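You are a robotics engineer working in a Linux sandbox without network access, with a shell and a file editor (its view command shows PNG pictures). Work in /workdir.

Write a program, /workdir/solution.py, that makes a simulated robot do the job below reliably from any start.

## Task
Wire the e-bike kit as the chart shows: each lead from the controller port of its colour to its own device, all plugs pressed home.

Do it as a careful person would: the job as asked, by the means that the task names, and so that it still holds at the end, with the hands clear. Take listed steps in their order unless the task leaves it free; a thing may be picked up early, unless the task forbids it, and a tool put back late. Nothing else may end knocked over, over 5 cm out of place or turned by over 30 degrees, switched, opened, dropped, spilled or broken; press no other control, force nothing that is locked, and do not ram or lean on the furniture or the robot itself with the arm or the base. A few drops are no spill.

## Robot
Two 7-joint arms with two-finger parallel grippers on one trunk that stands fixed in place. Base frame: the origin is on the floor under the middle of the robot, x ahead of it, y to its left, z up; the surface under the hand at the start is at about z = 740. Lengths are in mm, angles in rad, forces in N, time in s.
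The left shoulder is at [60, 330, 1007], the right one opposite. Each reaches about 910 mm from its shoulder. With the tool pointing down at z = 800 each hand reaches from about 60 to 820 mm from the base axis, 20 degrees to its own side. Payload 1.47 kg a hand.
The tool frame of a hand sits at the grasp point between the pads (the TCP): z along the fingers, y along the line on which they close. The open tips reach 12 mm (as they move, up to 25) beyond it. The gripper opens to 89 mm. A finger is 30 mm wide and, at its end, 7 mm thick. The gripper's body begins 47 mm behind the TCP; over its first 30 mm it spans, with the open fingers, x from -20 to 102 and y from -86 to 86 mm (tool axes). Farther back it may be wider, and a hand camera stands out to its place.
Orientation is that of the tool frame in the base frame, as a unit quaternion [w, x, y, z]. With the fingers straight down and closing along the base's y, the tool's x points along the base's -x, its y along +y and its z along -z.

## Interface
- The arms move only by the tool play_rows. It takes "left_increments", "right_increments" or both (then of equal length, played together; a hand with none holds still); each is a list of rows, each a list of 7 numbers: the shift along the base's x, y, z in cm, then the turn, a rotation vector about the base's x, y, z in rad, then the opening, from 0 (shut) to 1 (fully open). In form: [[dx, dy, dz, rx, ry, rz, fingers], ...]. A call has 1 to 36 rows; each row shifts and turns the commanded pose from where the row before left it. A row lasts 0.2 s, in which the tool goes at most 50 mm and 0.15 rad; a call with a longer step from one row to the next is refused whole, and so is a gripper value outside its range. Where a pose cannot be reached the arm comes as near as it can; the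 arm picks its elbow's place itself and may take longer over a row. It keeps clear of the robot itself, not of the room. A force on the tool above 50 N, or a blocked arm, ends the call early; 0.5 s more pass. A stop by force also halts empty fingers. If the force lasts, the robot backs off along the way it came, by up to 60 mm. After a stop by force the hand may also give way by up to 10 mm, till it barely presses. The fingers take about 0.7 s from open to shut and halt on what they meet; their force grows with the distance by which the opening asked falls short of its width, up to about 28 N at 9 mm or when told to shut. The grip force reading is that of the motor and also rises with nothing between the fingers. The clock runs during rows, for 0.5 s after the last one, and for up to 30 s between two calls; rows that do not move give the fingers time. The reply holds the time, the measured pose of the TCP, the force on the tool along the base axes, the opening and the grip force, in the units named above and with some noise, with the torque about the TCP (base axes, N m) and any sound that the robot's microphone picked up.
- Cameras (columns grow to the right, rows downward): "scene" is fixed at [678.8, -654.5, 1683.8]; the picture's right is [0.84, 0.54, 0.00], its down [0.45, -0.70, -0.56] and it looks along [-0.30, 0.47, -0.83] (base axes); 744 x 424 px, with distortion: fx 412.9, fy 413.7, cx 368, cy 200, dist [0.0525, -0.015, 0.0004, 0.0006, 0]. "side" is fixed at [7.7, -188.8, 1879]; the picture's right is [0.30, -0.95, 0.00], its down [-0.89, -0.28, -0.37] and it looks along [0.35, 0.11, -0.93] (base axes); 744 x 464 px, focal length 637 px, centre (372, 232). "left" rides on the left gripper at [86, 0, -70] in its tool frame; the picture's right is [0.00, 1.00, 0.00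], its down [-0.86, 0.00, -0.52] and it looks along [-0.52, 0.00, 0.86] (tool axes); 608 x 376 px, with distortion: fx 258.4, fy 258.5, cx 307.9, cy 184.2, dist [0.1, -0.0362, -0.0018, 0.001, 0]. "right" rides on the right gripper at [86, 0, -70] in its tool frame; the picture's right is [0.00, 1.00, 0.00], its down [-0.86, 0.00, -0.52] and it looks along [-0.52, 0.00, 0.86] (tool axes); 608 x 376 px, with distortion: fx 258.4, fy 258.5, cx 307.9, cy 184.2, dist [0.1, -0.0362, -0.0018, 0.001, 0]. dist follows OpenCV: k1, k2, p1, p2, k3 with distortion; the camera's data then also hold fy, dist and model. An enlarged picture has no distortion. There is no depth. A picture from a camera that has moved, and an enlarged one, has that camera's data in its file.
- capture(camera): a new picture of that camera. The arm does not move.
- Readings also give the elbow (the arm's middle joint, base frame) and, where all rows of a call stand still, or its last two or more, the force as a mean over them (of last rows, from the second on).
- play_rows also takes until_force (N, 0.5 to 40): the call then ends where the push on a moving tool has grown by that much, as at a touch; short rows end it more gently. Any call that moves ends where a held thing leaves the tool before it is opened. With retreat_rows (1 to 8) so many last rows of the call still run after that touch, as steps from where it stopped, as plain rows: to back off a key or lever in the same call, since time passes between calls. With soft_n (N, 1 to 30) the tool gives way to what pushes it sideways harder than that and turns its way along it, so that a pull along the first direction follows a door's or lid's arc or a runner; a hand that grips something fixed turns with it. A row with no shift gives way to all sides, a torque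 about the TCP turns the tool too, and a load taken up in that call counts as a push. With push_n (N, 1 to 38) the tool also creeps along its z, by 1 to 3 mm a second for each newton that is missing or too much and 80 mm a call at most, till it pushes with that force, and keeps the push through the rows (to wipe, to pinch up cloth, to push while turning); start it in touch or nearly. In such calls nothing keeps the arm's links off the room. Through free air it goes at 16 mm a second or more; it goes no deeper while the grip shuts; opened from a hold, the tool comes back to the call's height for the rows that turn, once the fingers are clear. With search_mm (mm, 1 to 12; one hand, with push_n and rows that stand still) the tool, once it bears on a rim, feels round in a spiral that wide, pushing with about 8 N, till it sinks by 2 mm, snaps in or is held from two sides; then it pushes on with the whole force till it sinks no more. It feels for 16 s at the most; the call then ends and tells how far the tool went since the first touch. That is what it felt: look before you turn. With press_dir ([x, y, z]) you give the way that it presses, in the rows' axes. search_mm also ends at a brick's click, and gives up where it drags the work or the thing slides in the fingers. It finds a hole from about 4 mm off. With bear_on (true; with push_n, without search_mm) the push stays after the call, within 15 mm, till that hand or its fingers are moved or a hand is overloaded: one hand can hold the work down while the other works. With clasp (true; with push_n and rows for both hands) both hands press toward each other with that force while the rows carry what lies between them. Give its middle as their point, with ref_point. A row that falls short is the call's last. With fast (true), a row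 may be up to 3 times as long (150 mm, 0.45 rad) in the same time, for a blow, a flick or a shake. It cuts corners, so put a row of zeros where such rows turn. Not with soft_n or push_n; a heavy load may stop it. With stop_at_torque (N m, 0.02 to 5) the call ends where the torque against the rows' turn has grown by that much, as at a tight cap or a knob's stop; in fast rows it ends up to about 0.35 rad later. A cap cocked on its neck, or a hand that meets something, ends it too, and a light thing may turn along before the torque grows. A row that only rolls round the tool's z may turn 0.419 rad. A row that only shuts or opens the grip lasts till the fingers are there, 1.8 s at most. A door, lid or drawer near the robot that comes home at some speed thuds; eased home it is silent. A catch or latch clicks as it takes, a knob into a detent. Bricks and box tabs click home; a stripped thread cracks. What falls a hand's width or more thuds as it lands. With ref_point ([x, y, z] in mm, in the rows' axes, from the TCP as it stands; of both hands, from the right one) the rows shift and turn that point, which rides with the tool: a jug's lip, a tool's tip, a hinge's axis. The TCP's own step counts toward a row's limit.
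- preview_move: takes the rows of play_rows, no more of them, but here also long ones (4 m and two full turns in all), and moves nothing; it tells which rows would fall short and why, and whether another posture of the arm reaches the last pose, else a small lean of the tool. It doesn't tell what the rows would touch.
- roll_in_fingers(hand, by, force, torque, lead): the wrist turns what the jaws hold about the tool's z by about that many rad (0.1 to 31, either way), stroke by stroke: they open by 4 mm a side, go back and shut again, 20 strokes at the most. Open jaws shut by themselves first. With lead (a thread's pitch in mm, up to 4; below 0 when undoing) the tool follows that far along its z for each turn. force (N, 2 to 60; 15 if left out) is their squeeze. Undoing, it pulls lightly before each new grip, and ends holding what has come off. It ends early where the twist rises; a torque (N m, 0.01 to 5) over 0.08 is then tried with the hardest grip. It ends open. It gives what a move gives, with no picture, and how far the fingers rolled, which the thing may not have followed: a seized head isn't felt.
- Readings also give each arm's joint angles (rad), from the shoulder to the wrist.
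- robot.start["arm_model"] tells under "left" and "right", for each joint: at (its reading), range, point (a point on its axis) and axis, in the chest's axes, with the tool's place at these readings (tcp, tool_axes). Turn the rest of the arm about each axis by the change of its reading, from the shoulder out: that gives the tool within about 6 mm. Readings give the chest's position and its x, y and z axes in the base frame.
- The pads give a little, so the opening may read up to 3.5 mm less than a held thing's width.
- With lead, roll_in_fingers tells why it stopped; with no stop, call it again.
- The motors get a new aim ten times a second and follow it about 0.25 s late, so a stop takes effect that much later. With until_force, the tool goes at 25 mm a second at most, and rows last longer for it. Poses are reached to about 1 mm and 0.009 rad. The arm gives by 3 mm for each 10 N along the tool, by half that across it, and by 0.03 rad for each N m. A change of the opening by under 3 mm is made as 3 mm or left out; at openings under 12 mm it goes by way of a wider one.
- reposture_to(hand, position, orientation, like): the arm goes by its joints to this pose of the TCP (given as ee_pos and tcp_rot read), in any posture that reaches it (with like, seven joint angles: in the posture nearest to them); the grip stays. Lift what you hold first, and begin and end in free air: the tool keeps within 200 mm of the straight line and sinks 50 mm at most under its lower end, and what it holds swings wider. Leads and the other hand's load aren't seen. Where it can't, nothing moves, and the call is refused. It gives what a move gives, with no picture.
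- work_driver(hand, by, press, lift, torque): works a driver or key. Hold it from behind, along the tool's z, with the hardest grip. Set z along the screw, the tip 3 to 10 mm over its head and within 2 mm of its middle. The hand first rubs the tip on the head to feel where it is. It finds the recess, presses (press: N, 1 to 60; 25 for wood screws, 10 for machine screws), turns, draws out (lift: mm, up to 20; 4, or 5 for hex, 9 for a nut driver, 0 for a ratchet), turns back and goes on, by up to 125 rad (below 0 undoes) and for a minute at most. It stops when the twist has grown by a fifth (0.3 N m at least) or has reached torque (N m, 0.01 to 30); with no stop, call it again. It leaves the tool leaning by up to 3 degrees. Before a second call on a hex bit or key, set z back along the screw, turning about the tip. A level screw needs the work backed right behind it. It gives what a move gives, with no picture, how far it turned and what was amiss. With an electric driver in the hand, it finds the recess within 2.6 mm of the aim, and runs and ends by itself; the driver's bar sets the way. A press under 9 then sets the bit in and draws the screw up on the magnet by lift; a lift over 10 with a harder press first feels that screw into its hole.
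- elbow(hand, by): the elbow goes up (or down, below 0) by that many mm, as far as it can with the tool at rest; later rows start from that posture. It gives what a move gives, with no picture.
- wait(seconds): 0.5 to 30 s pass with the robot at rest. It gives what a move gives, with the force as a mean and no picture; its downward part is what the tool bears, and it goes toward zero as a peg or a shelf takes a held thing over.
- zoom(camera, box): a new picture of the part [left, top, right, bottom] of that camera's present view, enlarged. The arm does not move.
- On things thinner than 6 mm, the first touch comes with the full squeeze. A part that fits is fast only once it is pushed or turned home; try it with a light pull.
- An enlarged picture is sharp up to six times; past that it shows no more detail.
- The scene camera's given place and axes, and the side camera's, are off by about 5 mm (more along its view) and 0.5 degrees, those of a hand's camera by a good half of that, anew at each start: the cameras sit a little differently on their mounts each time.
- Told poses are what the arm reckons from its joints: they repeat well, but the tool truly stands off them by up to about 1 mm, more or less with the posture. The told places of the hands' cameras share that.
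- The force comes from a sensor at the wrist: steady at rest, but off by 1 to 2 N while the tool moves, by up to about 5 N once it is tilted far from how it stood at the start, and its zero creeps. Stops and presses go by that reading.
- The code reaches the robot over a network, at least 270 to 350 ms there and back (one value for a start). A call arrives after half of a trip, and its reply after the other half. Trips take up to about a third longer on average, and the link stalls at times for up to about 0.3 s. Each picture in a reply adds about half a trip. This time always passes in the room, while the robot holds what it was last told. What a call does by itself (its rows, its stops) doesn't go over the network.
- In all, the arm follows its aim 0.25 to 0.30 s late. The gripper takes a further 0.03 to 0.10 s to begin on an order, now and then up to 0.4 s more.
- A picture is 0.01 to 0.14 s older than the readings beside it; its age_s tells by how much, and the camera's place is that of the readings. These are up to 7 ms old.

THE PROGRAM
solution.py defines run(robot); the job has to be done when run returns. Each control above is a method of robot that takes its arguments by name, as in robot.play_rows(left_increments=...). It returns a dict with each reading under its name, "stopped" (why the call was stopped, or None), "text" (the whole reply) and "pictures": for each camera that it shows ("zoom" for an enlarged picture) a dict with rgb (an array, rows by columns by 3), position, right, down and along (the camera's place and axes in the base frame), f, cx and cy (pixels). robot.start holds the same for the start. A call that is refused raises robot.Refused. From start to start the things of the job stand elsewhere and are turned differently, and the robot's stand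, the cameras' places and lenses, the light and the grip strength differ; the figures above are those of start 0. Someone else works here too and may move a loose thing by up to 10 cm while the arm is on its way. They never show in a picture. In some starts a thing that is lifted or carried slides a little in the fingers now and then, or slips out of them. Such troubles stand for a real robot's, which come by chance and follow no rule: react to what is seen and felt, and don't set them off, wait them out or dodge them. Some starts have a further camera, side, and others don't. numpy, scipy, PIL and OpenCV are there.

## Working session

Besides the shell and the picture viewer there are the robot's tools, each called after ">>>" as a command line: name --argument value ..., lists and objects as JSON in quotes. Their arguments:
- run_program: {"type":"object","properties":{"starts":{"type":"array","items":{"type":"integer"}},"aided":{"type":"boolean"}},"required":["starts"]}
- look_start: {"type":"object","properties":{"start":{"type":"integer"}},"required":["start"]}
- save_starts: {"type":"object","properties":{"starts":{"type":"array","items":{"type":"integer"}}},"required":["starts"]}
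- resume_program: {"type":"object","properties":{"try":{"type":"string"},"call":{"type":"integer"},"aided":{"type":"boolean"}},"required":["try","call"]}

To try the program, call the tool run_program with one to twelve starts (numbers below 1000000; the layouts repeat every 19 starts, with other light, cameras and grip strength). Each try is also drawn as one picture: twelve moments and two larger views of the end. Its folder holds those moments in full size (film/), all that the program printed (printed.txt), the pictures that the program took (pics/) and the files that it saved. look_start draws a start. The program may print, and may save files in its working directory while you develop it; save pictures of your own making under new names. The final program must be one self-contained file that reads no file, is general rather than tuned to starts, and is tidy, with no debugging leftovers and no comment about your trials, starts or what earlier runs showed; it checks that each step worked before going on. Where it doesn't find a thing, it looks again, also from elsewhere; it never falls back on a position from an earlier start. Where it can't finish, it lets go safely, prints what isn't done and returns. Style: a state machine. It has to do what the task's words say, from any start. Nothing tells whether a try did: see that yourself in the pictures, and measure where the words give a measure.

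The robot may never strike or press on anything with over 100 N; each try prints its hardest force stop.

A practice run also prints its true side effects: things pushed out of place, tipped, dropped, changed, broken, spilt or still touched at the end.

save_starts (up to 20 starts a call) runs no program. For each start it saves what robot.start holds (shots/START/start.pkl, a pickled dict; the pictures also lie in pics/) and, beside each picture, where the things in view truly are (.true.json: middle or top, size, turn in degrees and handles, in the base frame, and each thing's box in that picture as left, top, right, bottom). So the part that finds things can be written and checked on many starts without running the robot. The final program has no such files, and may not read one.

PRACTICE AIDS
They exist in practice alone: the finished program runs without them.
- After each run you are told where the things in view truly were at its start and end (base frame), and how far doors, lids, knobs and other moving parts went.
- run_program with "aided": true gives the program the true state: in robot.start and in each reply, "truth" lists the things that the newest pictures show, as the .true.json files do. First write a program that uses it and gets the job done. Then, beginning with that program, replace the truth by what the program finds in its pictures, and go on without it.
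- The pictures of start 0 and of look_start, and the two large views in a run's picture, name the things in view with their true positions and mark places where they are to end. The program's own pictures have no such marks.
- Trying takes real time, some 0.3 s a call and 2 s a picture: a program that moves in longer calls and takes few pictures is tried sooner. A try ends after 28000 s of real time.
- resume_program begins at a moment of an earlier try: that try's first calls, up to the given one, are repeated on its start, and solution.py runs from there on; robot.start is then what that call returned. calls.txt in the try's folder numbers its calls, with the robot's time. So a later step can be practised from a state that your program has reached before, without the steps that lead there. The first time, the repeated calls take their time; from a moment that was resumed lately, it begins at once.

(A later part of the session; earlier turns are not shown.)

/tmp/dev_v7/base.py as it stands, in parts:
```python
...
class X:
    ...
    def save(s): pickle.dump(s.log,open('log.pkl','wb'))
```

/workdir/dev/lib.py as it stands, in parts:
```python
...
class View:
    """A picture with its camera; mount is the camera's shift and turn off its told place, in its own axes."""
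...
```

>>> run_program --starts '[3806,3803,3813,3817,98,1905]' --aided true

```text
start 3806: the program ran to its end; ended at 446 s after 256 calls; force stops 0; side effects: none; picture: runs/032_start3806/film.png
truly, at the start (base frame, mm): red lead middle [346.0, 150.0, 743.0]; red plug middle [357.0, -31.0, 747.0], turned -175.0 degrees; red plug middle [321.0, 331.0, 747.0], turned 6.0 degrees; green lead middle [487.0, -296.0, 743.0]; green plug middle [442.0, -119.0, 747.0], turned 12.0 degrees; green plug middle [517.0, -475.0, 747.0], turned -169.0 degrees; white lead middle [483.0, 206.0, 744.0]; white plug middle [493.0, 24.0, 747.0], turned -175.0 degrees; white plug middle [459.0, 386.0, 747.0], turned -4.0 degrees; purple lead middle [292.0, -289.0, 743.0]; purple plug middle [293.0, -107.0, 747.0], turned -2.0 degrees; purple plug middle [276.0, -470.0, 747.0], turned 177.0 degrees; orange lead middle [409.0, -303.0, 743.0]; orange plug middle [406.0, -121.0, 747.0], turned -1.0 degrees; orange plug middle [409.0, -486.0, 747.0], turned -174.0 degrees; yellow lead middle [449.0, 275.0, 743.0]
truly, at the end (base frame, mm): red lead middle [346.0, 151.0, 743.0]; red plug middle [357.0, -29.0, 747.0], turned -174.0 degrees; red plug middle [322.0, 330.0, 747.0], turned 5.0 degrees; green lead middle [485.0, -294.0, 743.0]; green plug middle [441.0, -119.0, 747.0], turned 13.0 degrees; white lead middle [482.0, 208.0, 744.0]; white plug middle [493.0, 28.0, 747.0], turned -172.0 degrees; white plug middle [460.0, 387.0, 747.0], turned -6.0 degrees; purple lead middle [292.0, -287.0, 743.0]; purple plug middle [294.0, -107.0, 747.0], turned -1.0 degrees; purple plug middle [276.0, -467.0, 747.0], turned 178.0 degrees; orange lead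 middle [417.0, -304.0, 743.0]; orange plug middle [405.0, -124.0, 747.0], turned 1.0 degrees; orange plug middle [409.0, -486.0, 747.0], turned 180.0 degrees; yellow lead middle [448.0, 273.0, 743.0]; yellow plug middle [396.0, 99.0, 747.0], turned 164.0 degrees
21 samples

start 3803: the program ran to its end; ended at 472 s after 255 calls; force stops 0; side effects: none; picture: runs/032_start3803/film.png
truly, at the start (base frame, mm): red lead middle [331.0, 186.0, 743.0]; red plug middle [333.0, 4.0, 747.0], turned -177.0 degrees; red plug middle [314.0, 367.0, 747.0], turned 3.0 degrees; green lead middle [523.0, -269.0, 743.0]; green plug middle [530.0, -87.0, 747.0], turned -4.0 degrees; green plug middle [501.0, -449.0, 747.0], turned 175.0 degrees; white lead middle [531.0, 160.0, 743.0]; white plug middle [548.0, -21.0, 747.0], turned -173.0 degrees; white plug middle [500.0, 339.0, 747.0], turned 8.0 degrees; purple lead middle [395.0, -370.0, 743.0]; purple plug middle [370.0, -190.0, 747.0], turned 6.0 degrees; purple plug middle [406.0, -551.0, 747.0], turned -175.0 degrees; orange lead middle [470.0, -217.0, 743.0]; orange plug middle [465.0, -35.0, 747.0], turned 0.0 degrees; orange plug middle [462.0, -399.0, 747.0], turned 179.0 degrees; yellow lead middle [471.0, 221.0, 743.0]
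truly, at the end (base frame, mm): red lead middle [330.0, 187.0, 743.0]; red plug middle [333.0, 5.0, 747.0], turned -176.0 degrees; red plug middle [315.0, 367.0, 747.0], turned 3.0 degrees; green lead middle [523.0, -271.0, 743.0]; green plug middle [530.0, -89.0, 747.0], turned -5.0 degrees; green plug middle [502.0, -450.0, 747.0], turned 173.0 degrees; white lead middle [529.0, 162.0, 743.0]; white plug middle [547.0, -18.0, 747.0], turned -171.0 degrees; white plug middle [497.0, 339.0, 747.0], turned 9.0 degrees; purple lead middle [399.0, -371.0, 743.0]; purple plug middle [373.0, -193.0, 747.0], turned 5.0 degrees; purple plug middle [407.0, -552.0, 747.0], turned -177.0 degrees; orange lead middle [471.0, -216.0, 743.0]; orange plug middle [466.0, -36.0, 747.0], turned 0.0 degrees; orange plug middle [462.0, -396.0, 747.0], turned -179.0 degrees; yellow lead middle [470.0, 222.0, 743.0]
21 samples

start 3813: the program ran to its end; ended at 468 s after 249 calls; force stops 0; side effects: none; picture: runs/032_start3813/film.png
truly, at the start (base frame, mm): red lead middle [373.0, 232.0, 743.0]; red plug middle [396.0, 51.0, 747.0], turned -171.0 degrees; red plug middle [337.0, 410.0, 747.0], turned 10.0 degrees; green lead middle [533.0, -349.0, 743.0]; green plug middle [491.0, -167.0, 747.0], turned 28.0 degrees; green plug middle [514.0, -531.0, 747.0], turned 32.0 degrees; white lead middle [488.0, 169.0, 743.0]; white plug middle [493.0, -12.0, 747.0], turned -176.0 degrees; white plug middle [468.0, 350.0, 747.0], turned 4.0 degrees; purple lead middle [364.0, -221.0, 743.0]; purple plug middle [335.0, -42.0, 747.0], turned 7.0 degrees; purple plug middle [378.0, -403.0, 747.0], turned -174.0 degrees; orange lead middle [491.0, -276.0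, 743.0]; orange plug middle [459.0, -97.0, 747.0], turned 8.0 degrees; orange plug middle [508.0, -457.0, 747.0], turned -173.0 degrees; yellow lead middle [530.0, 147.0, 743.0]
truly, at the end (base frame, mm): red lead middle [373.0, 233.0, 743.0]; red plug middle [395.0, 53.0, 747.0], turned -170.0 degrees; red plug middle [339.0, 411.0, 747.0], turned 10.0 degrees; green lead middle [529.0, -347.0, 743.0]; green plug middle [492.0, -163.0, 747.0], turned 151.0 degrees; green plug middle [514.0, -532.0, 747.0], turned 9.0 degrees; white lead middle [486.0, 169.0, 743.0]; white plug middle [491.0, -11.0, 747.0], turned -176.0 degrees; white plug middle [468.0, 350.0, 747.0], turned 3.0 degrees; purple lead middle [363.0, -222.0, 743.0]; purple plug middle [333.0, -44.0, 747.0], turned 8.0 degrees; purple plug middle [378.0, -402.0, 747.0], turned -173.0 degrees; orange lead middle [487.0, -276.0, 745.0]; orange plug middle [460.0, -98.0, 747.0], turned 8.0 degrees; orange plug middle [506.0, -456.0, 747.0], turned -169.0 degrees; yellow lead middle [530.0, 149.0, 743.0]
21 samples

start 3817: the program ran to its end; ended at 57 s after 16 calls; force stops 0; side effects: none; picture: runs/032_start3817/film.png
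truly, at the start (base frame, mm): red lead middle [322.0, 461.0, 743.0]; red plug middle [304.0, 284.0, 747.0], turned 179.0 degrees; red plug middle [352.0, 639.0, 747.0], turned -17.0 degrees; green lead middle [425.0, -166.0, 743.0]; green plug middle [431.0, 16.0, 747.0], turned -4.0 degrees; green plug middle [405.0, -347.0, 747.0], turned 175.0 degrees; white lead middle [449.0, 280.0, 743.0]; white plug middle [468.0, 99.0, 747.0], turned -174.0 degrees; white plug middle [425.0, 460.0, 747.0], turned 7.0 degrees; purple lead middle [260.0, -196.0, 743.0]; purple plug middle [254.0, -15.0, 747.0], turned 0.0 degrees; purple plug middle [251.0, -378.0, 747.0], turned 179.0 degrees; orange lead middle [397.0, -98.0, 743.0]; orange plug middle [414.0, 83.0, 747.0], turned -7.0 degrees; orange plug middle [366.0, -277.0, 747.0], turned 172.0 degrees; yellow lead middle [358.0, 377.0, 743.0]
truly, at the end (base frame, mm): red lead middle [322.0, 461.0, 743.0]; red plug middle [304.0, 284.0, 747.0], turned 179.0 degrees; red plug middle [352.0, 639.0, 747.0], turned -17.0 degrees; green lead middle [425.0, -166.0, 743.0]; green plug middle [431.0, 16.0, 747.0], turned -4.0 degrees; green plug middle [405.0, -347.0, 747.0], turned 175.0 degrees; white lead middle [449.0, 280.0, 743.0]; white plug middle [468.0, 99.0, 747.0], turned -174.0 degrees; white plug middle [425.0, 460.0, 747.0], turned 7.0 degrees; purple lead middle [260.0, -196.0, 743.0]; purple plug middle [254.0, -15.0, 747.0], turned 0.0 degrees; orange lead middle [397.0, -98.0, 743.0]; orange plug middle [414.0, 83.0, 747.0], turned -7.0 degrees; orange plug middle [366.0, -277.0, 747.0], turned 172.0 degrees; yellow lead middle [358.0, 377.0, 743.0]; yellow plug middle [330.0, 199.0, 747.0], turned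 171.0 degrees
Traceback (most recent call last):
  File "solution.py", line 1520, in run
    j.look(); plugs=[p for ps in P.loose.values() for p in ps]; rng.shuffle(plugs); used=set()
    ~~~~~~^^
  File "solution.py", line 1266, in look
    if len(planner.seated) == len(PORTS):
           ^^^^^^^^^^^^^^
AttributeError: 'NoneType' object has no attribute 'seated'

0 samples

start 98: the program ran to its end; ended at 463 s after 253 calls; force stops 0; side effects: none; picture: runs/032_start98/film.png
truly, at the start (base frame, mm): red lead middle [331.0, 186.0, 743.0]; red plug middle [333.0, 4.0, 747.0], turned -177.0 degrees; red plug middle [314.0, 367.0, 747.0], turned 3.0 degrees; green lead middle [523.0, -269.0, 743.0]; green plug middle [530.0, -87.0, 747.0], turned -4.0 degrees; green plug middle [501.0, -449.0, 747.0], turned 175.0 degrees; white lead middle [531.0, 160.0, 743.0]; white plug middle [548.0, -21.0, 747.0], turned -173.0 degrees; white plug middle [500.0, 339.0, 747.0], turned 8.0 degrees; purple lead middle [395.0, -370.0, 743.0]; purple plug middle [370.0, -190.0, 747.0], turned 6.0 degrees; purple plug middle [406.0, -551.0, 747.0], turned -175.0 degrees; orange lead middle [470.0, -217.0, 743.0]; orange plug middle [465.0, -35.0, 747.0], turned 0.0 degrees; orange plug middle [462.0, -399.0, 747.0], turned 179.0 degrees; yellow lead middle [471.0, 221.0, 743.0]
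truly, at the end (base frame, mm): red lead middle [331.0, 187.0, 743.0]; red plug middle [333.0, 7.0, 747.0], turned -178.0 degrees; red plug middle [315.0, 367.0, 747.0], turned 4.0 degrees; green lead middle [523.0, -270.0, 743.0]; green plug middle [530.0, -89.0, 747.0], turned -6.0 degrees; green plug middle [502.0, -449.0, 747.0], turned 175.0 degrees; white lead middle [530.0, 161.0, 743.0]; white plug middle [548.0, -19.0, 747.0], turned -171.0 degrees; white plug middle [497.0, 339.0, 747.0], turned 10.0 degrees; purple lead middle [398.0, -371.0, 743.0]; purple plug middle [373.0, -192.0, 747.0], turned 4.0 degrees; purple plug middle [407.0, -551.0, 747.0], turned -175.0 degrees; orange lead middle [470.0, -217.0, 743.0]; orange plug middle [465.0, -37.0, 747.0], turned -1.0 degrees; orange plug middle [463.0, -398.0, 747.0], turned 179.0 degrees; yellow lead middle [470.0, 221.0, 743.0]
21 samples

start 1905: the program ran to its end; ended at 367 s after 207 calls; force stops 0; side effects: none; picture: runs/032_start1905/film.png
truly, at the start (base frame, mm): red lead middle [400.0, -78.0, 743.0]; red plug middle [361.0, -255.0, 747.0], turned 170.0 degrees; red plug middle [424.0, 103.0, 747.0], turned -10.0 degrees; green lead middle [599.0, -655.0, 744.0]; green plug middle [614.0, -474.0, 747.0], turned -1.0 degrees; green plug middle [603.0, -837.0, 747.0], turned 178.0 degrees; white lead middle [565.0, -179.0, 743.0]; white plug middle [509.0, -352.0, 747.0], turned -107.0 degrees; white plug middle [607.0, -2.0, 747.0], turned -15.0 degrees; purple lead middle [460.0, -726.0, 743.0]; purple plug middle [413.0, -550.0, 747.0], turned 13.0 degrees; purple plug middle [493.0, -905.0, 747.0], turned -168.0 degrees; orange lead middle [594.0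, -554.0, 743.0]; orange plug middle [560.0, -375.0, 747.0], turned 9.0 degrees; orange plug middle [614.0, -735.0, 747.0], turned -172.0 degrees; yellow lead middle [501.0, -254.0, 743.0]
truly, at the end (base frame, mm): red lead middle [398.0, -79.0, 743.0]; red plug middle [360.0, -255.0, 747.0], turned 170.0 degrees; red plug middle [423.0, 100.0, 747.0], turned -11.0 degrees; green lead middle [599.0, -655.0, 744.0]; green plug middle [614.0, -474.0, 747.0], turned -1.0 degrees; green plug middle [603.0, -837.0, 747.0], turned 178.0 degrees; white lead middle [561.0, -181.0, 743.0]; white plug middle [506.0, -353.0, 747.0], turned -52.0 degrees; white plug middle [606.0, -5.0, 747.0], turned -17.0 degrees; purple lead middle [462.0, -721.0, 743.0]; purple plug middle [413.0, -548.0, 747.0], turned 16.0 degrees; purple plug middle [492.0, -899.0, 747.0], turned -166.0 degrees; orange lead middle [595.0, -553.0, 743.0]; orange plug middle [561.0, -375.0, 747.0], turned 10.0 degrees; orange plug middle [615.0, -733.0, 747.0], turned 9.0 degrees; yellow lead middle [500.0, -257.0, 743.0]
18 samples
```

```bash
cd /workdir; cat > dev/holds.py <<'E'
import sys,glob,pickle,numpy as np,cv2
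sys.path.insert(0,'/workdir/dev')
from lib import *
def load(pat='032*'):
    S=[]
    for f in sorted(glob.glob('/workdir/runs/%s/holds.pkl'%pat)):
        for s in pickle.load(open(f,'rb')):
            s['pic']['rgb']=cv2.imdecode(s['pic']['rgb'],1); s['run']=f.split('/')[-2]; s['view']=View(s['pic'],s['mount'])
            T=[t for t in s.get('truth',[]) if 'plug' in t['name'] and np.linalg.norm(t['centre']-s['place'])<40]
            s['t']=T[0] if T else None; S.append(s)
    return S
E
python3 - <<'E'
import sys; sys.path.insert(0,'/workdir/dev')
from holds import *
from PIL import Image,ImageDraw
S=load(); print(len(S),S[0]['pic']['rgb'].shape,S[0]['pic']['f'])
print([s['t'] and s['t']['tilt'] for s in S])
sel=S[::4][:24]; W,H=150,330
im=Image.new('RGB',(W*12,H*2)); D=ImageDraw.Draw(im)
for i,s in enumerate(sel):
    im.paste(Image.fromarray(s['pic']['rgb']).resize((W,H),Image.LANCZOS),(W*(i%12),H*(i//12))); D.text((W*(i%12)+2,H*(i//12)+2),'%.2f %.1f %.1f'%(s['pitch'],s['held'][0],s['held'][2]),fill=(0,255,255))
im.save('/tmp/m.png')
E
```

```text
102 (378, 608, 3) 646.4
[None, None, 90, 90, 89, 90, 90, None, 90, None, 90, 89, 90, None, 90, 89, None, 90, None, 90, 91, 90, 90, 90, None, 90, 90, 90, None, None, 90, 90, 90, 90, None, 90, None, 90, 90, 90, 88, 90, 90, None, None, 91, None, 90, 90, 90, None, 89, 90, 90, 89, None, 89, None, 90, 90, 90, 90, None, 95, 90, None, 90, 90, 90, 90, None, 90, 90, None, 90, None, 90, 90, 90, None, 90, 90, None, 90, 90, None, 90, 90, 90, None, 90, 90, 91, None, 90, 89, 90, None, None, 90, 90, 90]
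```

View /tmp/m.png

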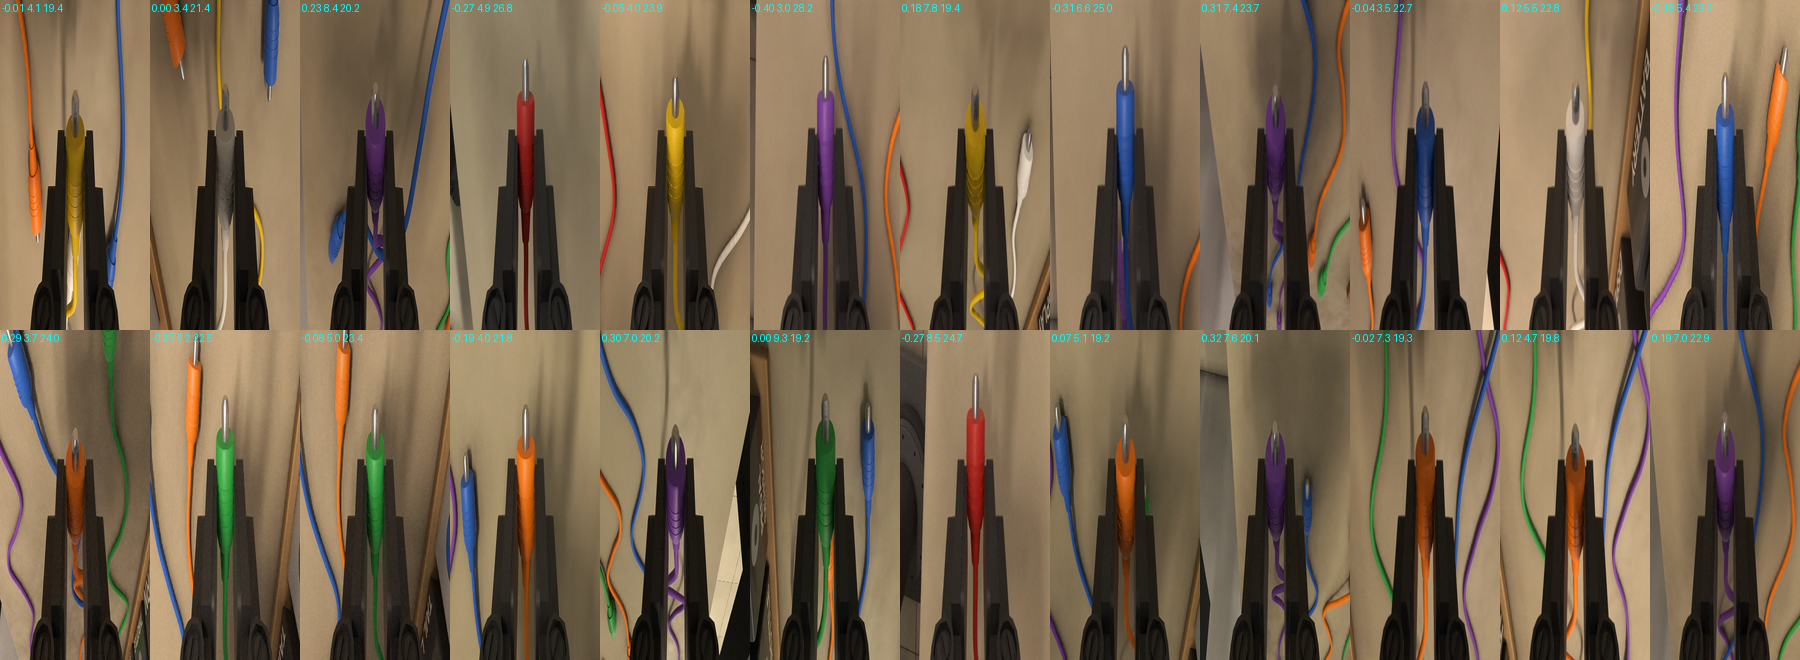

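```bash
cd /workdir; wc -l dev/p[0-9]_*.py; cat dev/p1_geom.py dev/p2_arms.py
```

```text
  187 dev/p1_geom.py
  160 dev/p2_arms.py
  108 dev/p3_board.py
  225 dev/p4_leads.py
  461 dev/p5_plan.py
  370 dev/p6_job.py
 1511 total
"""Wires the e-bike kit: every lead from the controller port of its colour to its own device.

Lengths are in mm, angles in rad, forces in N.  A hand always points down; its yaw is the heading of the
side that carries its camera.  A plug is held with its pin towards that side.
"""
from contextlib import suppress
from dataclasses import dataclass, field, replace
from enum import Enum, auto
from functools import lru_cache
from itertools import permutations, product

import cv2
import numpy as np
from scipy import ndimage, optimize
from scipy.spatial.transform import Rotation

# ---------------------------------------------------------------- the kit
CHART = {"red": "battery", "white": "headlamp", "green": "display", "orange": "horn",
         "purple": "tail lamp", "yellow": "throttle", "blue": "pedal sensor"}
COLOURS = list(CHART)
LEAD_OF = {port: colour for colour, device in CHART.items() for port in (colour, device)}
# Each port's place along the board, to the left of the controller's middle.
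PORTS = {colour: 36.0 * (3 - i) for i, colour in enumerate(COLOURS)}
PORTS.update({"headlamp": 195.0, "display": 285.0, "battery": 392.0,
              "tail lamp": -180.0, "horn": -255.0, "throttle": -330.0, "pedal sensor": -405.0})
LEAD_RGB = np.array([[200, 35, 35], [235, 232, 225], [40, 160, 65], [235, 115, 25],
                     [120, 50, 165], [230, 190, 30], [35, 95, 205]], np.float32)
TABLE_RGB = np.array([165, 145, 110], np.float32)
TABLE_Z = 740.0
TABLE_DEPTH = 302.0
PLATE_OUT = 10.0
PLATE_END = 460.0
KIT_END = 440.0
PORT_HEIGHT = 36.0
# What stands on the board, as blocks: right end, left end, how far out from the ports' faces, height.
BLOCKS = [(-PLATE_END, PLATE_END, PLATE_OUT, 8.0), (-440.0, 435.0, 0.0, 52.0), (-140.0, 140.0, 0.0, 65.0),
          (-440.0, -145.0, -5.0, 118.0), (155.0, 330.0, -10.0, 118.0), (350.0, 435.0, -2.0, 115.0)]
# A plug from its middle: the face lies ahead and the pin beyond; behind, it tapers to the cable.
PLUG_RADIUS = 7.0
PLUG_FACE = 14.0
PLUG_TAIL = 22.0
PIN_LENGTH = 9.0
PIN_RADIUS = 2.5
CABLE_RADIUS = 2.0
CABLE_LENGTH = 350.0
PLUG_PROFILE = ([-PLUG_TAIL - 0.5, -PLUG_TAIL, -12.0, -7.7], [CABLE_RADIUS, 3.0, 4.25, PLUG_RADIUS])

# ---------------------------------------------------------------- the hands
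HANDS = ("left", "right")
SIDE = {"left": 1.0, "right": -1.0}
WIDE_OPEN = 88.8
TIP_BEYOND_TCP = 25.6
WRIST_BEHIND_TCP = 247.0
WRIST_OFFSET = 76.0
MOST_ROWS = 36
SAFE_Z = TABLE_Z + 150.0
CAMERA_PLACE = np.array([86.2, 0.0, -70.1])
CAMERA_AXES = np.array([[0.0, 1.0, 0.0], [-0.8561, 0.0, -0.5168], [-0.5168, 0.0, 0.8561]])
# Outline of one wide open finger in the tool frame: ends of an edge, and a step from it into the open.
FINGER_EDGES = np.array([[[11.1, 44.4, 11.0], [-10.9, 44.4, 11.0], [0.0, 0.0, 1.0]],
                         [[-14.1, 44.4, 6.7], [-14.1, 44.4, -22.3], [-1.0, 0.0, 0.0]],
                         [[16.1, 51.5, 7.7], [16.1, 51.5, -0.3], [0.0, 1.0, 0.0]],
                         [[15.2, 47.6, 11.1], [15.2, 50.2, 11.1], [1.0, 0.0, 1.0]]])
UP = np.array([0.0, 0.0, 1.0])


def first(items):
    return items[0]


def heading(angle):
    return np.array([np.cos(angle), np.sin(angle), 0.0])


def wrap(angle):
    return (angle + np.pi) % (2 * np.pi) - np.pi


def turn(vector):
    return Rotation.from_rotvec(vector).as_matrix()


def tool_axes(yaw):
    """Orientation of a hand that points down."""
    return turn(yaw * UP) @ np.diag([1.0, -1.0, -1.0])


def sample(image, pixels):
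    """Bilinear values of an image at (column, row) places; zero outside."""
    flat = np.asarray(pixels, np.float32).reshape(-1, 2)
    count = len(flat)
    columns = min(count, 1024)
    flat = np.pad(flat, ((0, -count % columns), (0, 0))).reshape(-1, columns, 2)
    values = cv2.remap(image, flat, None, cv2.INTER_LINEAR, borderMode=cv2.BORDER_CONSTANT)
    return values.reshape((-1,) + image.shape[2:])[:count].reshape(np.shape(pixels)[:-1] + image.shape[2:])


class View:
    """A picture with its camera; mount is the camera's shift and turn off its told place, in its own axes."""

    def __init__(self, picture, mount=(0.0,) * 6):
        self.picture = picture
        self.rgb = np.asarray(picture["rgb"], np.float32)
        left, _, right = np.linalg.svd(np.array([picture["right"], picture["down"], picture["along"]], float))
        told_axes, told_place = left @ right, np.array(picture["position"], float)
        self.axes = turn(mount[3:]) @ told_axes
        self.place = told_place + np.asarray(mount[:3]) @ told_axes
        self.tool_axes = told_axes.T @ CAMERA_AXES
        self.tool_place = told_place - self.tool_axes @ CAMERA_PLACE
        self.focal = np.array([picture["f"], picture.get("fy", picture["f"])], float)
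        self.centre = np.array([picture["cx"], picture["cy"]], float)
        self.dist = np.array(picture.get("dist", [0.0] * 5), float)

    def from_tool(self, points):
        return self.tool_place + np.asarray(points) @ self.tool_axes.T

    def to_tool(self, points):
        return (np.asarray(points) - self.tool_place) @ self.tool_axes

    def distort(self, x, y):
        k1, k2, p1, p2, k3 = self.dist
        r2 = np.minimum(x * x + y * y, 2.6)
        gain = 1 + r2 * (k1 + r2 * (k2 + r2 * k3))
        return np.stack([x * gain + 2 * p1 * x * y + p2 * (r2 + 2 * x * x),
                         y * gain + 2 * p2 * x * y + p1 * (r2 + 2 * y * y)], -1)

    def project(self, points):
        local = (np.asarray(points, float) - self.place) @ self.axes.T
        depth = np.maximum(local[..., 2], 1.0)
        return self.centre + self.focal * self.distort(local[..., 0] / depth, local[..., 1] / depth)

    def shows(self, points, margin=2.0):
        pixels = self.project(points)
        return np.all((pixels >= margin) & (pixels <= np.array(self.rgb.shape[1::-1]) - 1 - margin), axis=-1)

    def behind_fingers(self, points, opening):
        """Whether the hand's own fingers may hide these points."""
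        eye = self.to_tool(self.place)
        rays = self.to_tool(points) - eye
        tips = TIP_BEYOND_TCP if opening < 50.0 else 12.0
        at_near_edge = eye + rays * ((17.0 - eye[0]) / np.minimum(rays[..., :1], -1e-3))
        at_far_edge = eye + rays * ((-17.0 - eye[0]) / np.minimum(rays[..., :1], -1e-3))
        return (at_near_edge[..., 2] < tips + 3.0) & (np.abs(at_far_edge[..., 1]) > opening / 2 - 3.0)


def calibrate(pictures):
    """The mount error of a hand camera, from where it sees the wide open fingers; None if it does not see them."""
    steps = np.linspace(0.0, 1.0, 8)[:, None]
    edge = np.concatenate([a + steps * (b - a) for a, b, _ in FINGER_EDGES])
    away = np.repeat(FINGER_EDGES[:, 2], len(steps), axis=0)
    along = np.repeat(FINGER_EDGES[:, 1] - FINGER_EDGES[:, 0], len(steps), axis=0)
    edge, away, along = (np.concatenate([v, v * [1, -1, 1]]) for v in (edge, away, along))
    told = View(pictures[0])
    pixels = told.project(told.from_tool(edge))
    normal = (told.project(told.from_tool(edge + 0.01 * along)) - pixels) @ np.array([[0, 1], [-1, 0]])
    normal *= np.sign(np.sum(normal * (told.project(told.from_tool(edge + away)) - pixels), 1))[:, None]
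    normal /= np.linalg.norm(normal, axis=1)[:, None]
    greys = [np.asarray(p["rgb"], np.float32).mean(2) for p in pictures]

    sideways, lengthways = np.arange(-6.3, 6.5, 0.7), np.arange(-12.0, 12.5, 1.0)
    shifts = np.stack(np.meshgrid(sideways, sideways, lengthways), -1).reshape(-1, 1, 3)
    tried = told.project(told.from_tool(edge) - shifts @ told.axes)
    bright = np.log(np.max(greys, 0) + 10.0)
    contrast = np.clip(sample(bright, tried + 1.5 * normal) - sample(bright, tried - 1.5 * normal), -0.3, 0.8)
    mount = np.append(shifts[np.argmax(contrast.sum(1)), 0], [0.0] * 3)

    def seen_at(trial):
        return View(pictures[0], trial).project(told.from_tool(edge))

    reach = np.arange(-3.5, 3.6, 0.25)
    for _ in range(3):
        pixels = seen_at(mount)
        profiles = np.stack([sample(g, pixels[:, None] + reach[:, None] * normal[:, None]) for g in greys])
        inside, outside = profiles[..., :4].mean(-1), profiles[..., -4:].mean(-1)
        share = (profiles - inside[..., None]) / np.maximum(outside - inside, 1.0)[..., None]
        usable = (outside > 1.6 * inside + 10) & (share.max(-1) < 1.3) & (share.min(-1) > -0.3)
        if usable.any(0).mean() < 0.6:
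            return None
        found = pixels + ((0.5 - np.clip(share, 0.2, 0.8)).sum(-1) * 0.25 / 0.6)[..., None] * normal
        weight = np.sqrt(1.0 / np.maximum(usable.sum(0), 1)) / 0.25

        def misfit(trial):
            gaps = np.sum((found - seen_at(trial)) * normal, -1) * weight
            return np.concatenate([gaps[usable], trial[:3] / 4.0, trial[3:] / 0.002])

        mount = optimize.least_squares(misfit, mount, loss="soft_l1", x_scale=[1, 1, 1, 0.01, 0.01, 0.01]).x
    return mount


# ---------------------------------------------------------------- moving
@dataclass(frozen=True)
class Pose:
    """A TCP place, the hand's yaw (not wrapped), and a rotation vector that leans the hand off the vertical."""
    place: np.ndarray
    yaw: float
    lean: np.ndarray = field(default_factory=lambda: np.zeros(3))

    def axes(self):
        return turn(self.lean) @ tool_axes(self.yaw)

    def shifted(self, by):
        return Pose(self.place + by, self.yaw, self.lean)

    def at_height(self, z):
        return self.shifted((z - self.place[2]) * UP)

    def towards(self, other, share):
        return Pose(self.place + share * (other.place - self.place), self.yaw + share * (other.yaw - self.yaw),
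                    self.lean + share * (other.lean - self.lean))


def arm_strain(out, up, twist):
    """0 for a wrist so far out and up from the shoulder and so twisted that the arm is at ease; 1 at its limit."""
    stretched, cramped = (np.hypot(out - WRIST_OFFSET, up) - 520.0) / 118.0, (280.0 - out) / 88.0
    return np.maximum(np.maximum(stretched, cramped), np.maximum(abs(twist) - 2.1, 0.0) / 0.7)


class Arms:
    """Both arms: their latest readings, moves through poses, the grippers and the hand cameras."""

    def __init__(self, robot):
        self.robot = robot
        self.reply = robot.start
        self.sounds = []
        self.opening = {hand: WIDE_OPEN for hand in HANDS}
        self.mount = {hand: np.zeros(6) for hand in HANDS}
        model, chest = robot.start["arm_model"], np.array(robot.start["chest position"], float)
        self.shoulder = {hand: chest + model[hand]["point"][0] for hand in HANDS}
        self.foot_sense = {hand: np.sign(model[hand]["axis"][0][2]) for hand in HANDS}
        self.wrist_sense = {hand: np.sign(model[hand]["axis"][6][2]) for hand in HANDS}

    def bearing(self, hand, place):
        """The yaw at which the wrist is in the middle of its range."""
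        offset = place - self.shoulder[hand]
        return np.arctan2(offset[1], offset[0])

    def fitted(self, hand, pose):
        """The same pose, with its yaw counted from the middle of the wrist's range."""
        middle = self.bearing(hand, pose.place)
        return Pose(pose.place, middle + wrap(pose.yaw - middle), pose.lean)

    def pose(self, hand):
        w, x, y, z = self.reply[f"{hand}_tcp_rot"]
        axes, place = Rotation.from_quat([x, y, z, w]).as_matrix(), np.array(self.reply[f"{hand}_ee_pos"], float)
        across = np.cross(-UP, axes[:, 2])
        lean = across / np.sinc(np.arccos(np.clip(-axes[2, 2], -1.0, 1.0)) / np.pi)
        ahead = turn(-lean) @ axes[:, 0]
        rough = self.bearing(hand, place) + self.wrist_sense[hand] * self.reply[f"{hand}_joint angles"][6]
        return Pose(place, rough + wrap(np.arctan2(ahead[1], ahead[0]) - rough), lean)

    def width(self, hand):
        return float(self.reply[f"{hand}_grip_width"])

    def force(self, hand):
        return np.array(self.reply[f"{hand}_contact_force"], float)

    def strain(self, hand, pose):
        wrist = pose.place - WRIST_BEHIND_TCP * pose.axes()[:, 2] - self.shoulder[hand]
        return arm_strain(np.hypot(wrist[0], wrist[1]), wrist[2], wrap(pose.yaw - self.bearing(hand, pose.place)))

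    def route(self, hand, poses):
        """The poses, with a detour wherever the straight way would pass too near the arm's own foot."""
        way = [self.pose(hand)]
        for goal in poses:
            start, leg = (way[-1].place - self.shoulder[hand])[:2], (goal.place - way[-1].place)[:2]
            share = -start @ leg / max(leg @ leg, 1.0)
            nearest = start + share * leg
            if 0.05 < share < 0.95 and np.linalg.norm(nearest) < 240.0:
                push = nearest * (270.0 / max(np.linalg.norm(nearest), 1.0) - 1.0)
                way.append(way[-1].towards(goal, share).shifted(np.append(push, 0.0)))
            way.append(goal)
        return way[1:]

    def rows(self, hand, poses, step=45.0, swing=0.13):
        rows, last = [], self.pose(hand)
        for goal in self.route(hand, poses):
            angle = abs(goal.yaw - last.yaw) + np.linalg.norm(goal.lean - last.lean)
            count = int(np.ceil(max(np.linalg.norm(goal.place - last.place) / step, angle / swing, 1.0)))
            way = [last.towards(goal, k / count) for k in range(count + 1)]
            for a, b in zip(way, way[1:]):
                rotation = Rotation.from_matrix(b.axes() @ a.axes().T).as_rotvec()
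                rows.append([*(b.place - a.place) / 10.0, *rotation, self.opening[hand] / WIDE_OPEN])
            last = goal
        return [[float(v) for v in row] for row in rows]

    def play(self, hand, rows, **limits):
        """Plays any number of rows; False if the robot stopped early."""
        for begin in range(0, len(rows), MOST_ROWS):
            self.reply = self.robot.play_rows(**{f"{hand}_increments": rows[begin:begin + MOST_ROWS]}, **limits)
            if self.reply.get("heard"):
                self.sounds.append(str(self.reply["heard"]))
            if self.reply["stopped"]:
                return False
        return True

    def move(self, hand, *poses, step=45.0, **limits):
        """Moves through the poses; False if the robot stopped early or the hand is not at the last one."""
        went = self.play(hand, self.rows(hand, poses, step), **limits)
        return went and self.miss(hand, poses[-1]) < 12.0

    def nudge(self, hand, by):
        """Shifts the hand's aim, whether or not something holds the hand back; False if the arm did not take it."""
        went = self.play(hand, [[float(v) for v in by / 10.0] + [0.0] * 3 + [self.opening[hand] / WIDE_OPEN]])
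        return went and "out of reach" not in self.reply["text"]

    def miss(self, hand, pose):
        """How far the hand is off a pose, a turn counted as it shows at the tip of a held plug."""
        now = self.pose(hand)
        angle = Rotation.from_matrix(now.axes() @ pose.axes().T).magnitude()
        return np.linalg.norm(now.place - pose.place) + 35.0 * angle

    def reaches(self, hand, poses):
        rows = self.rows(hand, poses, step=1000.0, swing=1.2)
        try:
            return "every row is in reach" in self.robot.preview_move(**{f"{hand}_increments": rows})["text"]
        except self.robot.Refused:
            return False

    def grip(self, hand, opening):
        self.opening[hand] = opening
        self.play(hand, [[0.0] * 6 + [opening / WIDE_OPEN]])
        return self.width(hand)

    def travel(self, hand, pose, opening):
        """Takes an empty hand to a pose at a safe height, going straight up first."""
        here, goal = self.pose(hand), self.fitted(hand, pose)
        if here.place[2] < SAFE_Z - 5.0 and not self.move(hand, here.at_height(SAFE_Z)):
            return False
        self.opening[hand] = opening
        return self.move(hand, goal, goal)

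    def unwind(self, hand):
        """Brings the elbow back on top if it has crept round, as it does over many moves; needs room about the hand."""
        joints, pose = self.reply[f"{hand}_joint angles"], self.pose(hand)
        bearing = self.bearing(hand, pose.place)
        if abs((self.reply[f"{hand}_elbow"] - self.shoulder[hand]) @ heading(bearing + np.pi / 2)) > 110.0:
            like = [self.foot_sense[hand] * bearing, 0.0, 0.0, joints[3], 0.0, joints[5],
                    self.wrist_sense[hand] * (pose.yaw - bearing)]
            with suppress(self.robot.Refused):
                self.reply = self.robot.reposture_to(hand=hand, position=self.reply[f"{hand}_ee_pos"],
                                                     orientation=self.reply[f"{hand}_tcp_rot"],
                                                     like=[float(angle) for angle in like])

    def look(self, hand, box=None):
        if box is None:
            return View(self.robot.capture(camera=hand)["pictures"][hand], self.mount[hand])
        return View(self.robot.zoom(camera=hand, box=box)["pictures"]["zoom"], self.mount[hand])
```

```bash
cd /workdir; cat dev/p3_board.py
```

```text
# ---------------------------------------------------------------- seeing the board
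def colour_shares(rgb, ground):
    """For each lead colour, how much of each pixel it fills, given how the bare table looks there."""
    ratio = rgb / np.maximum(ground, 8.0)
    balanced = ratio * TABLE_RGB
    total = balanced.sum(-1, keepdims=True)
    tint = (balanced - total * TABLE_RGB / TABLE_RGB.sum()) / (total + 25.0)
    tints = LEAD_RGB / LEAD_RGB.sum(1, keepdims=True) - TABLE_RGB / TABLE_RGB.sum()
    lengths = np.linalg.norm(tints, axis=1)
    along = tint @ (tints / lengths[:, None]).T
    white = COLOURS.index("white")
    along[..., white] = -1.0
    best = along.max(-1, keepdims=True)
    shares = np.where(along == best, np.clip(along / lengths / 0.75, 0.0, 1.0), 0.0)
    pale = np.clip((ratio[..., 2] - 1.1) / 0.5, 0.0, 1.0) * np.clip((ratio.min(-1) - 0.85) / 0.15, 0.0, 1.0)
    shares[..., white] = pale
    return shares.astype(np.float32)


@dataclass(frozen=True)
class Board:
    """The kit's frame: u to the left along the row of ports, d out from their faces, h up from the table."""
    x: float
    y: float
    yaw: float

    def point(self, u, d, h):
        u, d, h = (np.asarray(v, float)[..., None] for v in (u, d, h))
        return [self.x, self.y, TABLE_Z] + u * heading(self.yaw + np.pi / 2) - d * heading(self.yaw) + h * UP

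    def local(self, points):
        offset = np.asarray(points) - [self.x, self.y, TABLE_Z]
        return offset @ heading(self.yaw + np.pi / 2), -offset @ heading(self.yaw), offset[..., 2]

    def flat(self, points):
        """Places as complex numbers: towards the ports' faces, and to the left."""
        u, d, _ = self.local(points)
        return 1j * u - d

    def port(self, name):
        return self.point(PORTS[name], 0.0, PORT_HEIGHT)

    def seat(self, name):
        """The middle of a plug that is home in this port."""
        return self.point(PORTS[name], PLUG_FACE, PORT_HEIGHT)


def find_controller(view):
    """Roughly where the board is, from the row of coloured ports; None if the picture does not show it."""
    cell = 2.0
    xs, ys = np.arange(300.0, 850.0, cell), np.arange(-800.0, 800.0, cell)
    points = np.stack(np.broadcast_arrays(xs[:, None], ys, TABLE_Z + PORT_HEIGHT), -1)
    rgb, seen = sample(view.rgb, view.project(points)), view.shows(points)
    warm = seen & (rgb[..., 0] > 1.15 * rgb[..., 2]) & (rgb[..., 2] > 40.0)
    if warm.sum() < 1000:
        return None
    shares = cv2.blur(colour_shares(rgb, np.median(rgb[warm], axis=0)), (7, 3))
    best, found = 0.3, None
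    for yaw in np.radians(np.arange(-20.0, 20.1, 2.0)):
        fits = [ndimage.shift(shares[..., i], -PORTS[colour] * heading(yaw + np.pi / 2)[:2] / cell, order=0)
                for i, colour in enumerate(COLOURS) if colour != "white"]
        score = (np.min(fits, 0) + np.mean(fits, 0)) / 2 * (np.min(fits, 0) > 0.15)
        i, j = np.unravel_index(np.argmax(cv2.blur(score, (3, 3))), score.shape)
        if score[i, j] > best:
            best, found = score[i, j], Board(xs[i], ys[j], yaw)
    return found


def find_port(view, board, name, reach):
    """The pixel of a port's middle, sought within reach of where the board puts it; None if it is not clear."""
    cell, half = 0.5, 15.0
    span = np.arange(-half - reach, half + reach + cell, cell)
    points = board.point(PORTS[name] + span[None, :], 0.0, PORT_HEIGHT + span[:, None])
    if not view.shows(points).all() or view.behind_fingers(board.port(name), WIDE_OPEN):
        return None
    patch = sample(view.rgb, view.project(points))
    radius = np.hypot(*np.meshgrid(*[np.arange(-half, half + cell, cell)] * 2))
    if name in COLOURS:
        ring, around, outer = LEAD_RGB[COLOURS.index(name)], 0.75 * np.float32([235, 232, 225]), 12.5
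    else:
        ring, around, outer = np.full(3, 170.0), np.full(3, 45.0), 10.0
    template = np.select([radius[..., None] < 3.2, radius[..., None] < outer], [np.full(3, 30.0), ring], around)
    template = cv2.GaussianBlur(template.astype(np.float32), (0, 0), 1.5)
    match = cv2.matchTemplate(patch, template, cv2.TM_CCOEFF_NORMED)
    row, column = np.unravel_index(np.argmax(match), match.shape)
    if match[row, column] < 0.65 or min(row, column) == 0 or max(row, column) == len(match) - 1:
        return None
    offset = [(at + (line[0] - line[2]) / (2 * (line[0] - 2 * line[1] + line[2]))) * cell - reach
              for at, line in ((column, match[row, column - 1:column + 2]), (row, match[row - 1:row + 2, column]))]
    return view.project(board.point(PORTS[name] + offset[0], 0.0, PORT_HEIGHT + offset[1]))


def fit_board(views, board):
    """The board that best explains the ports in these views; None if they show too few of them."""
    for reach in (16.0, 5.0):
        sightings = [(view, name, find_port(view, board, name, reach)) for view in views for name in PORTS]
        sightings = [s for s in sightings if s[2] is not None]
        if len({name for _, name, _ in sightings}) < 5:
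            return None

        def misfit(trial):
            return np.concatenate([view.project(Board(*trial).port(name)) - pixel for view, name, pixel in sightings])

        board = Board(*optimize.least_squares(misfit, [board.x, board.y, board.yaw], loss="soft_l1",
                                              x_scale=[1.0, 1.0, 0.003]).x)
    return board
```

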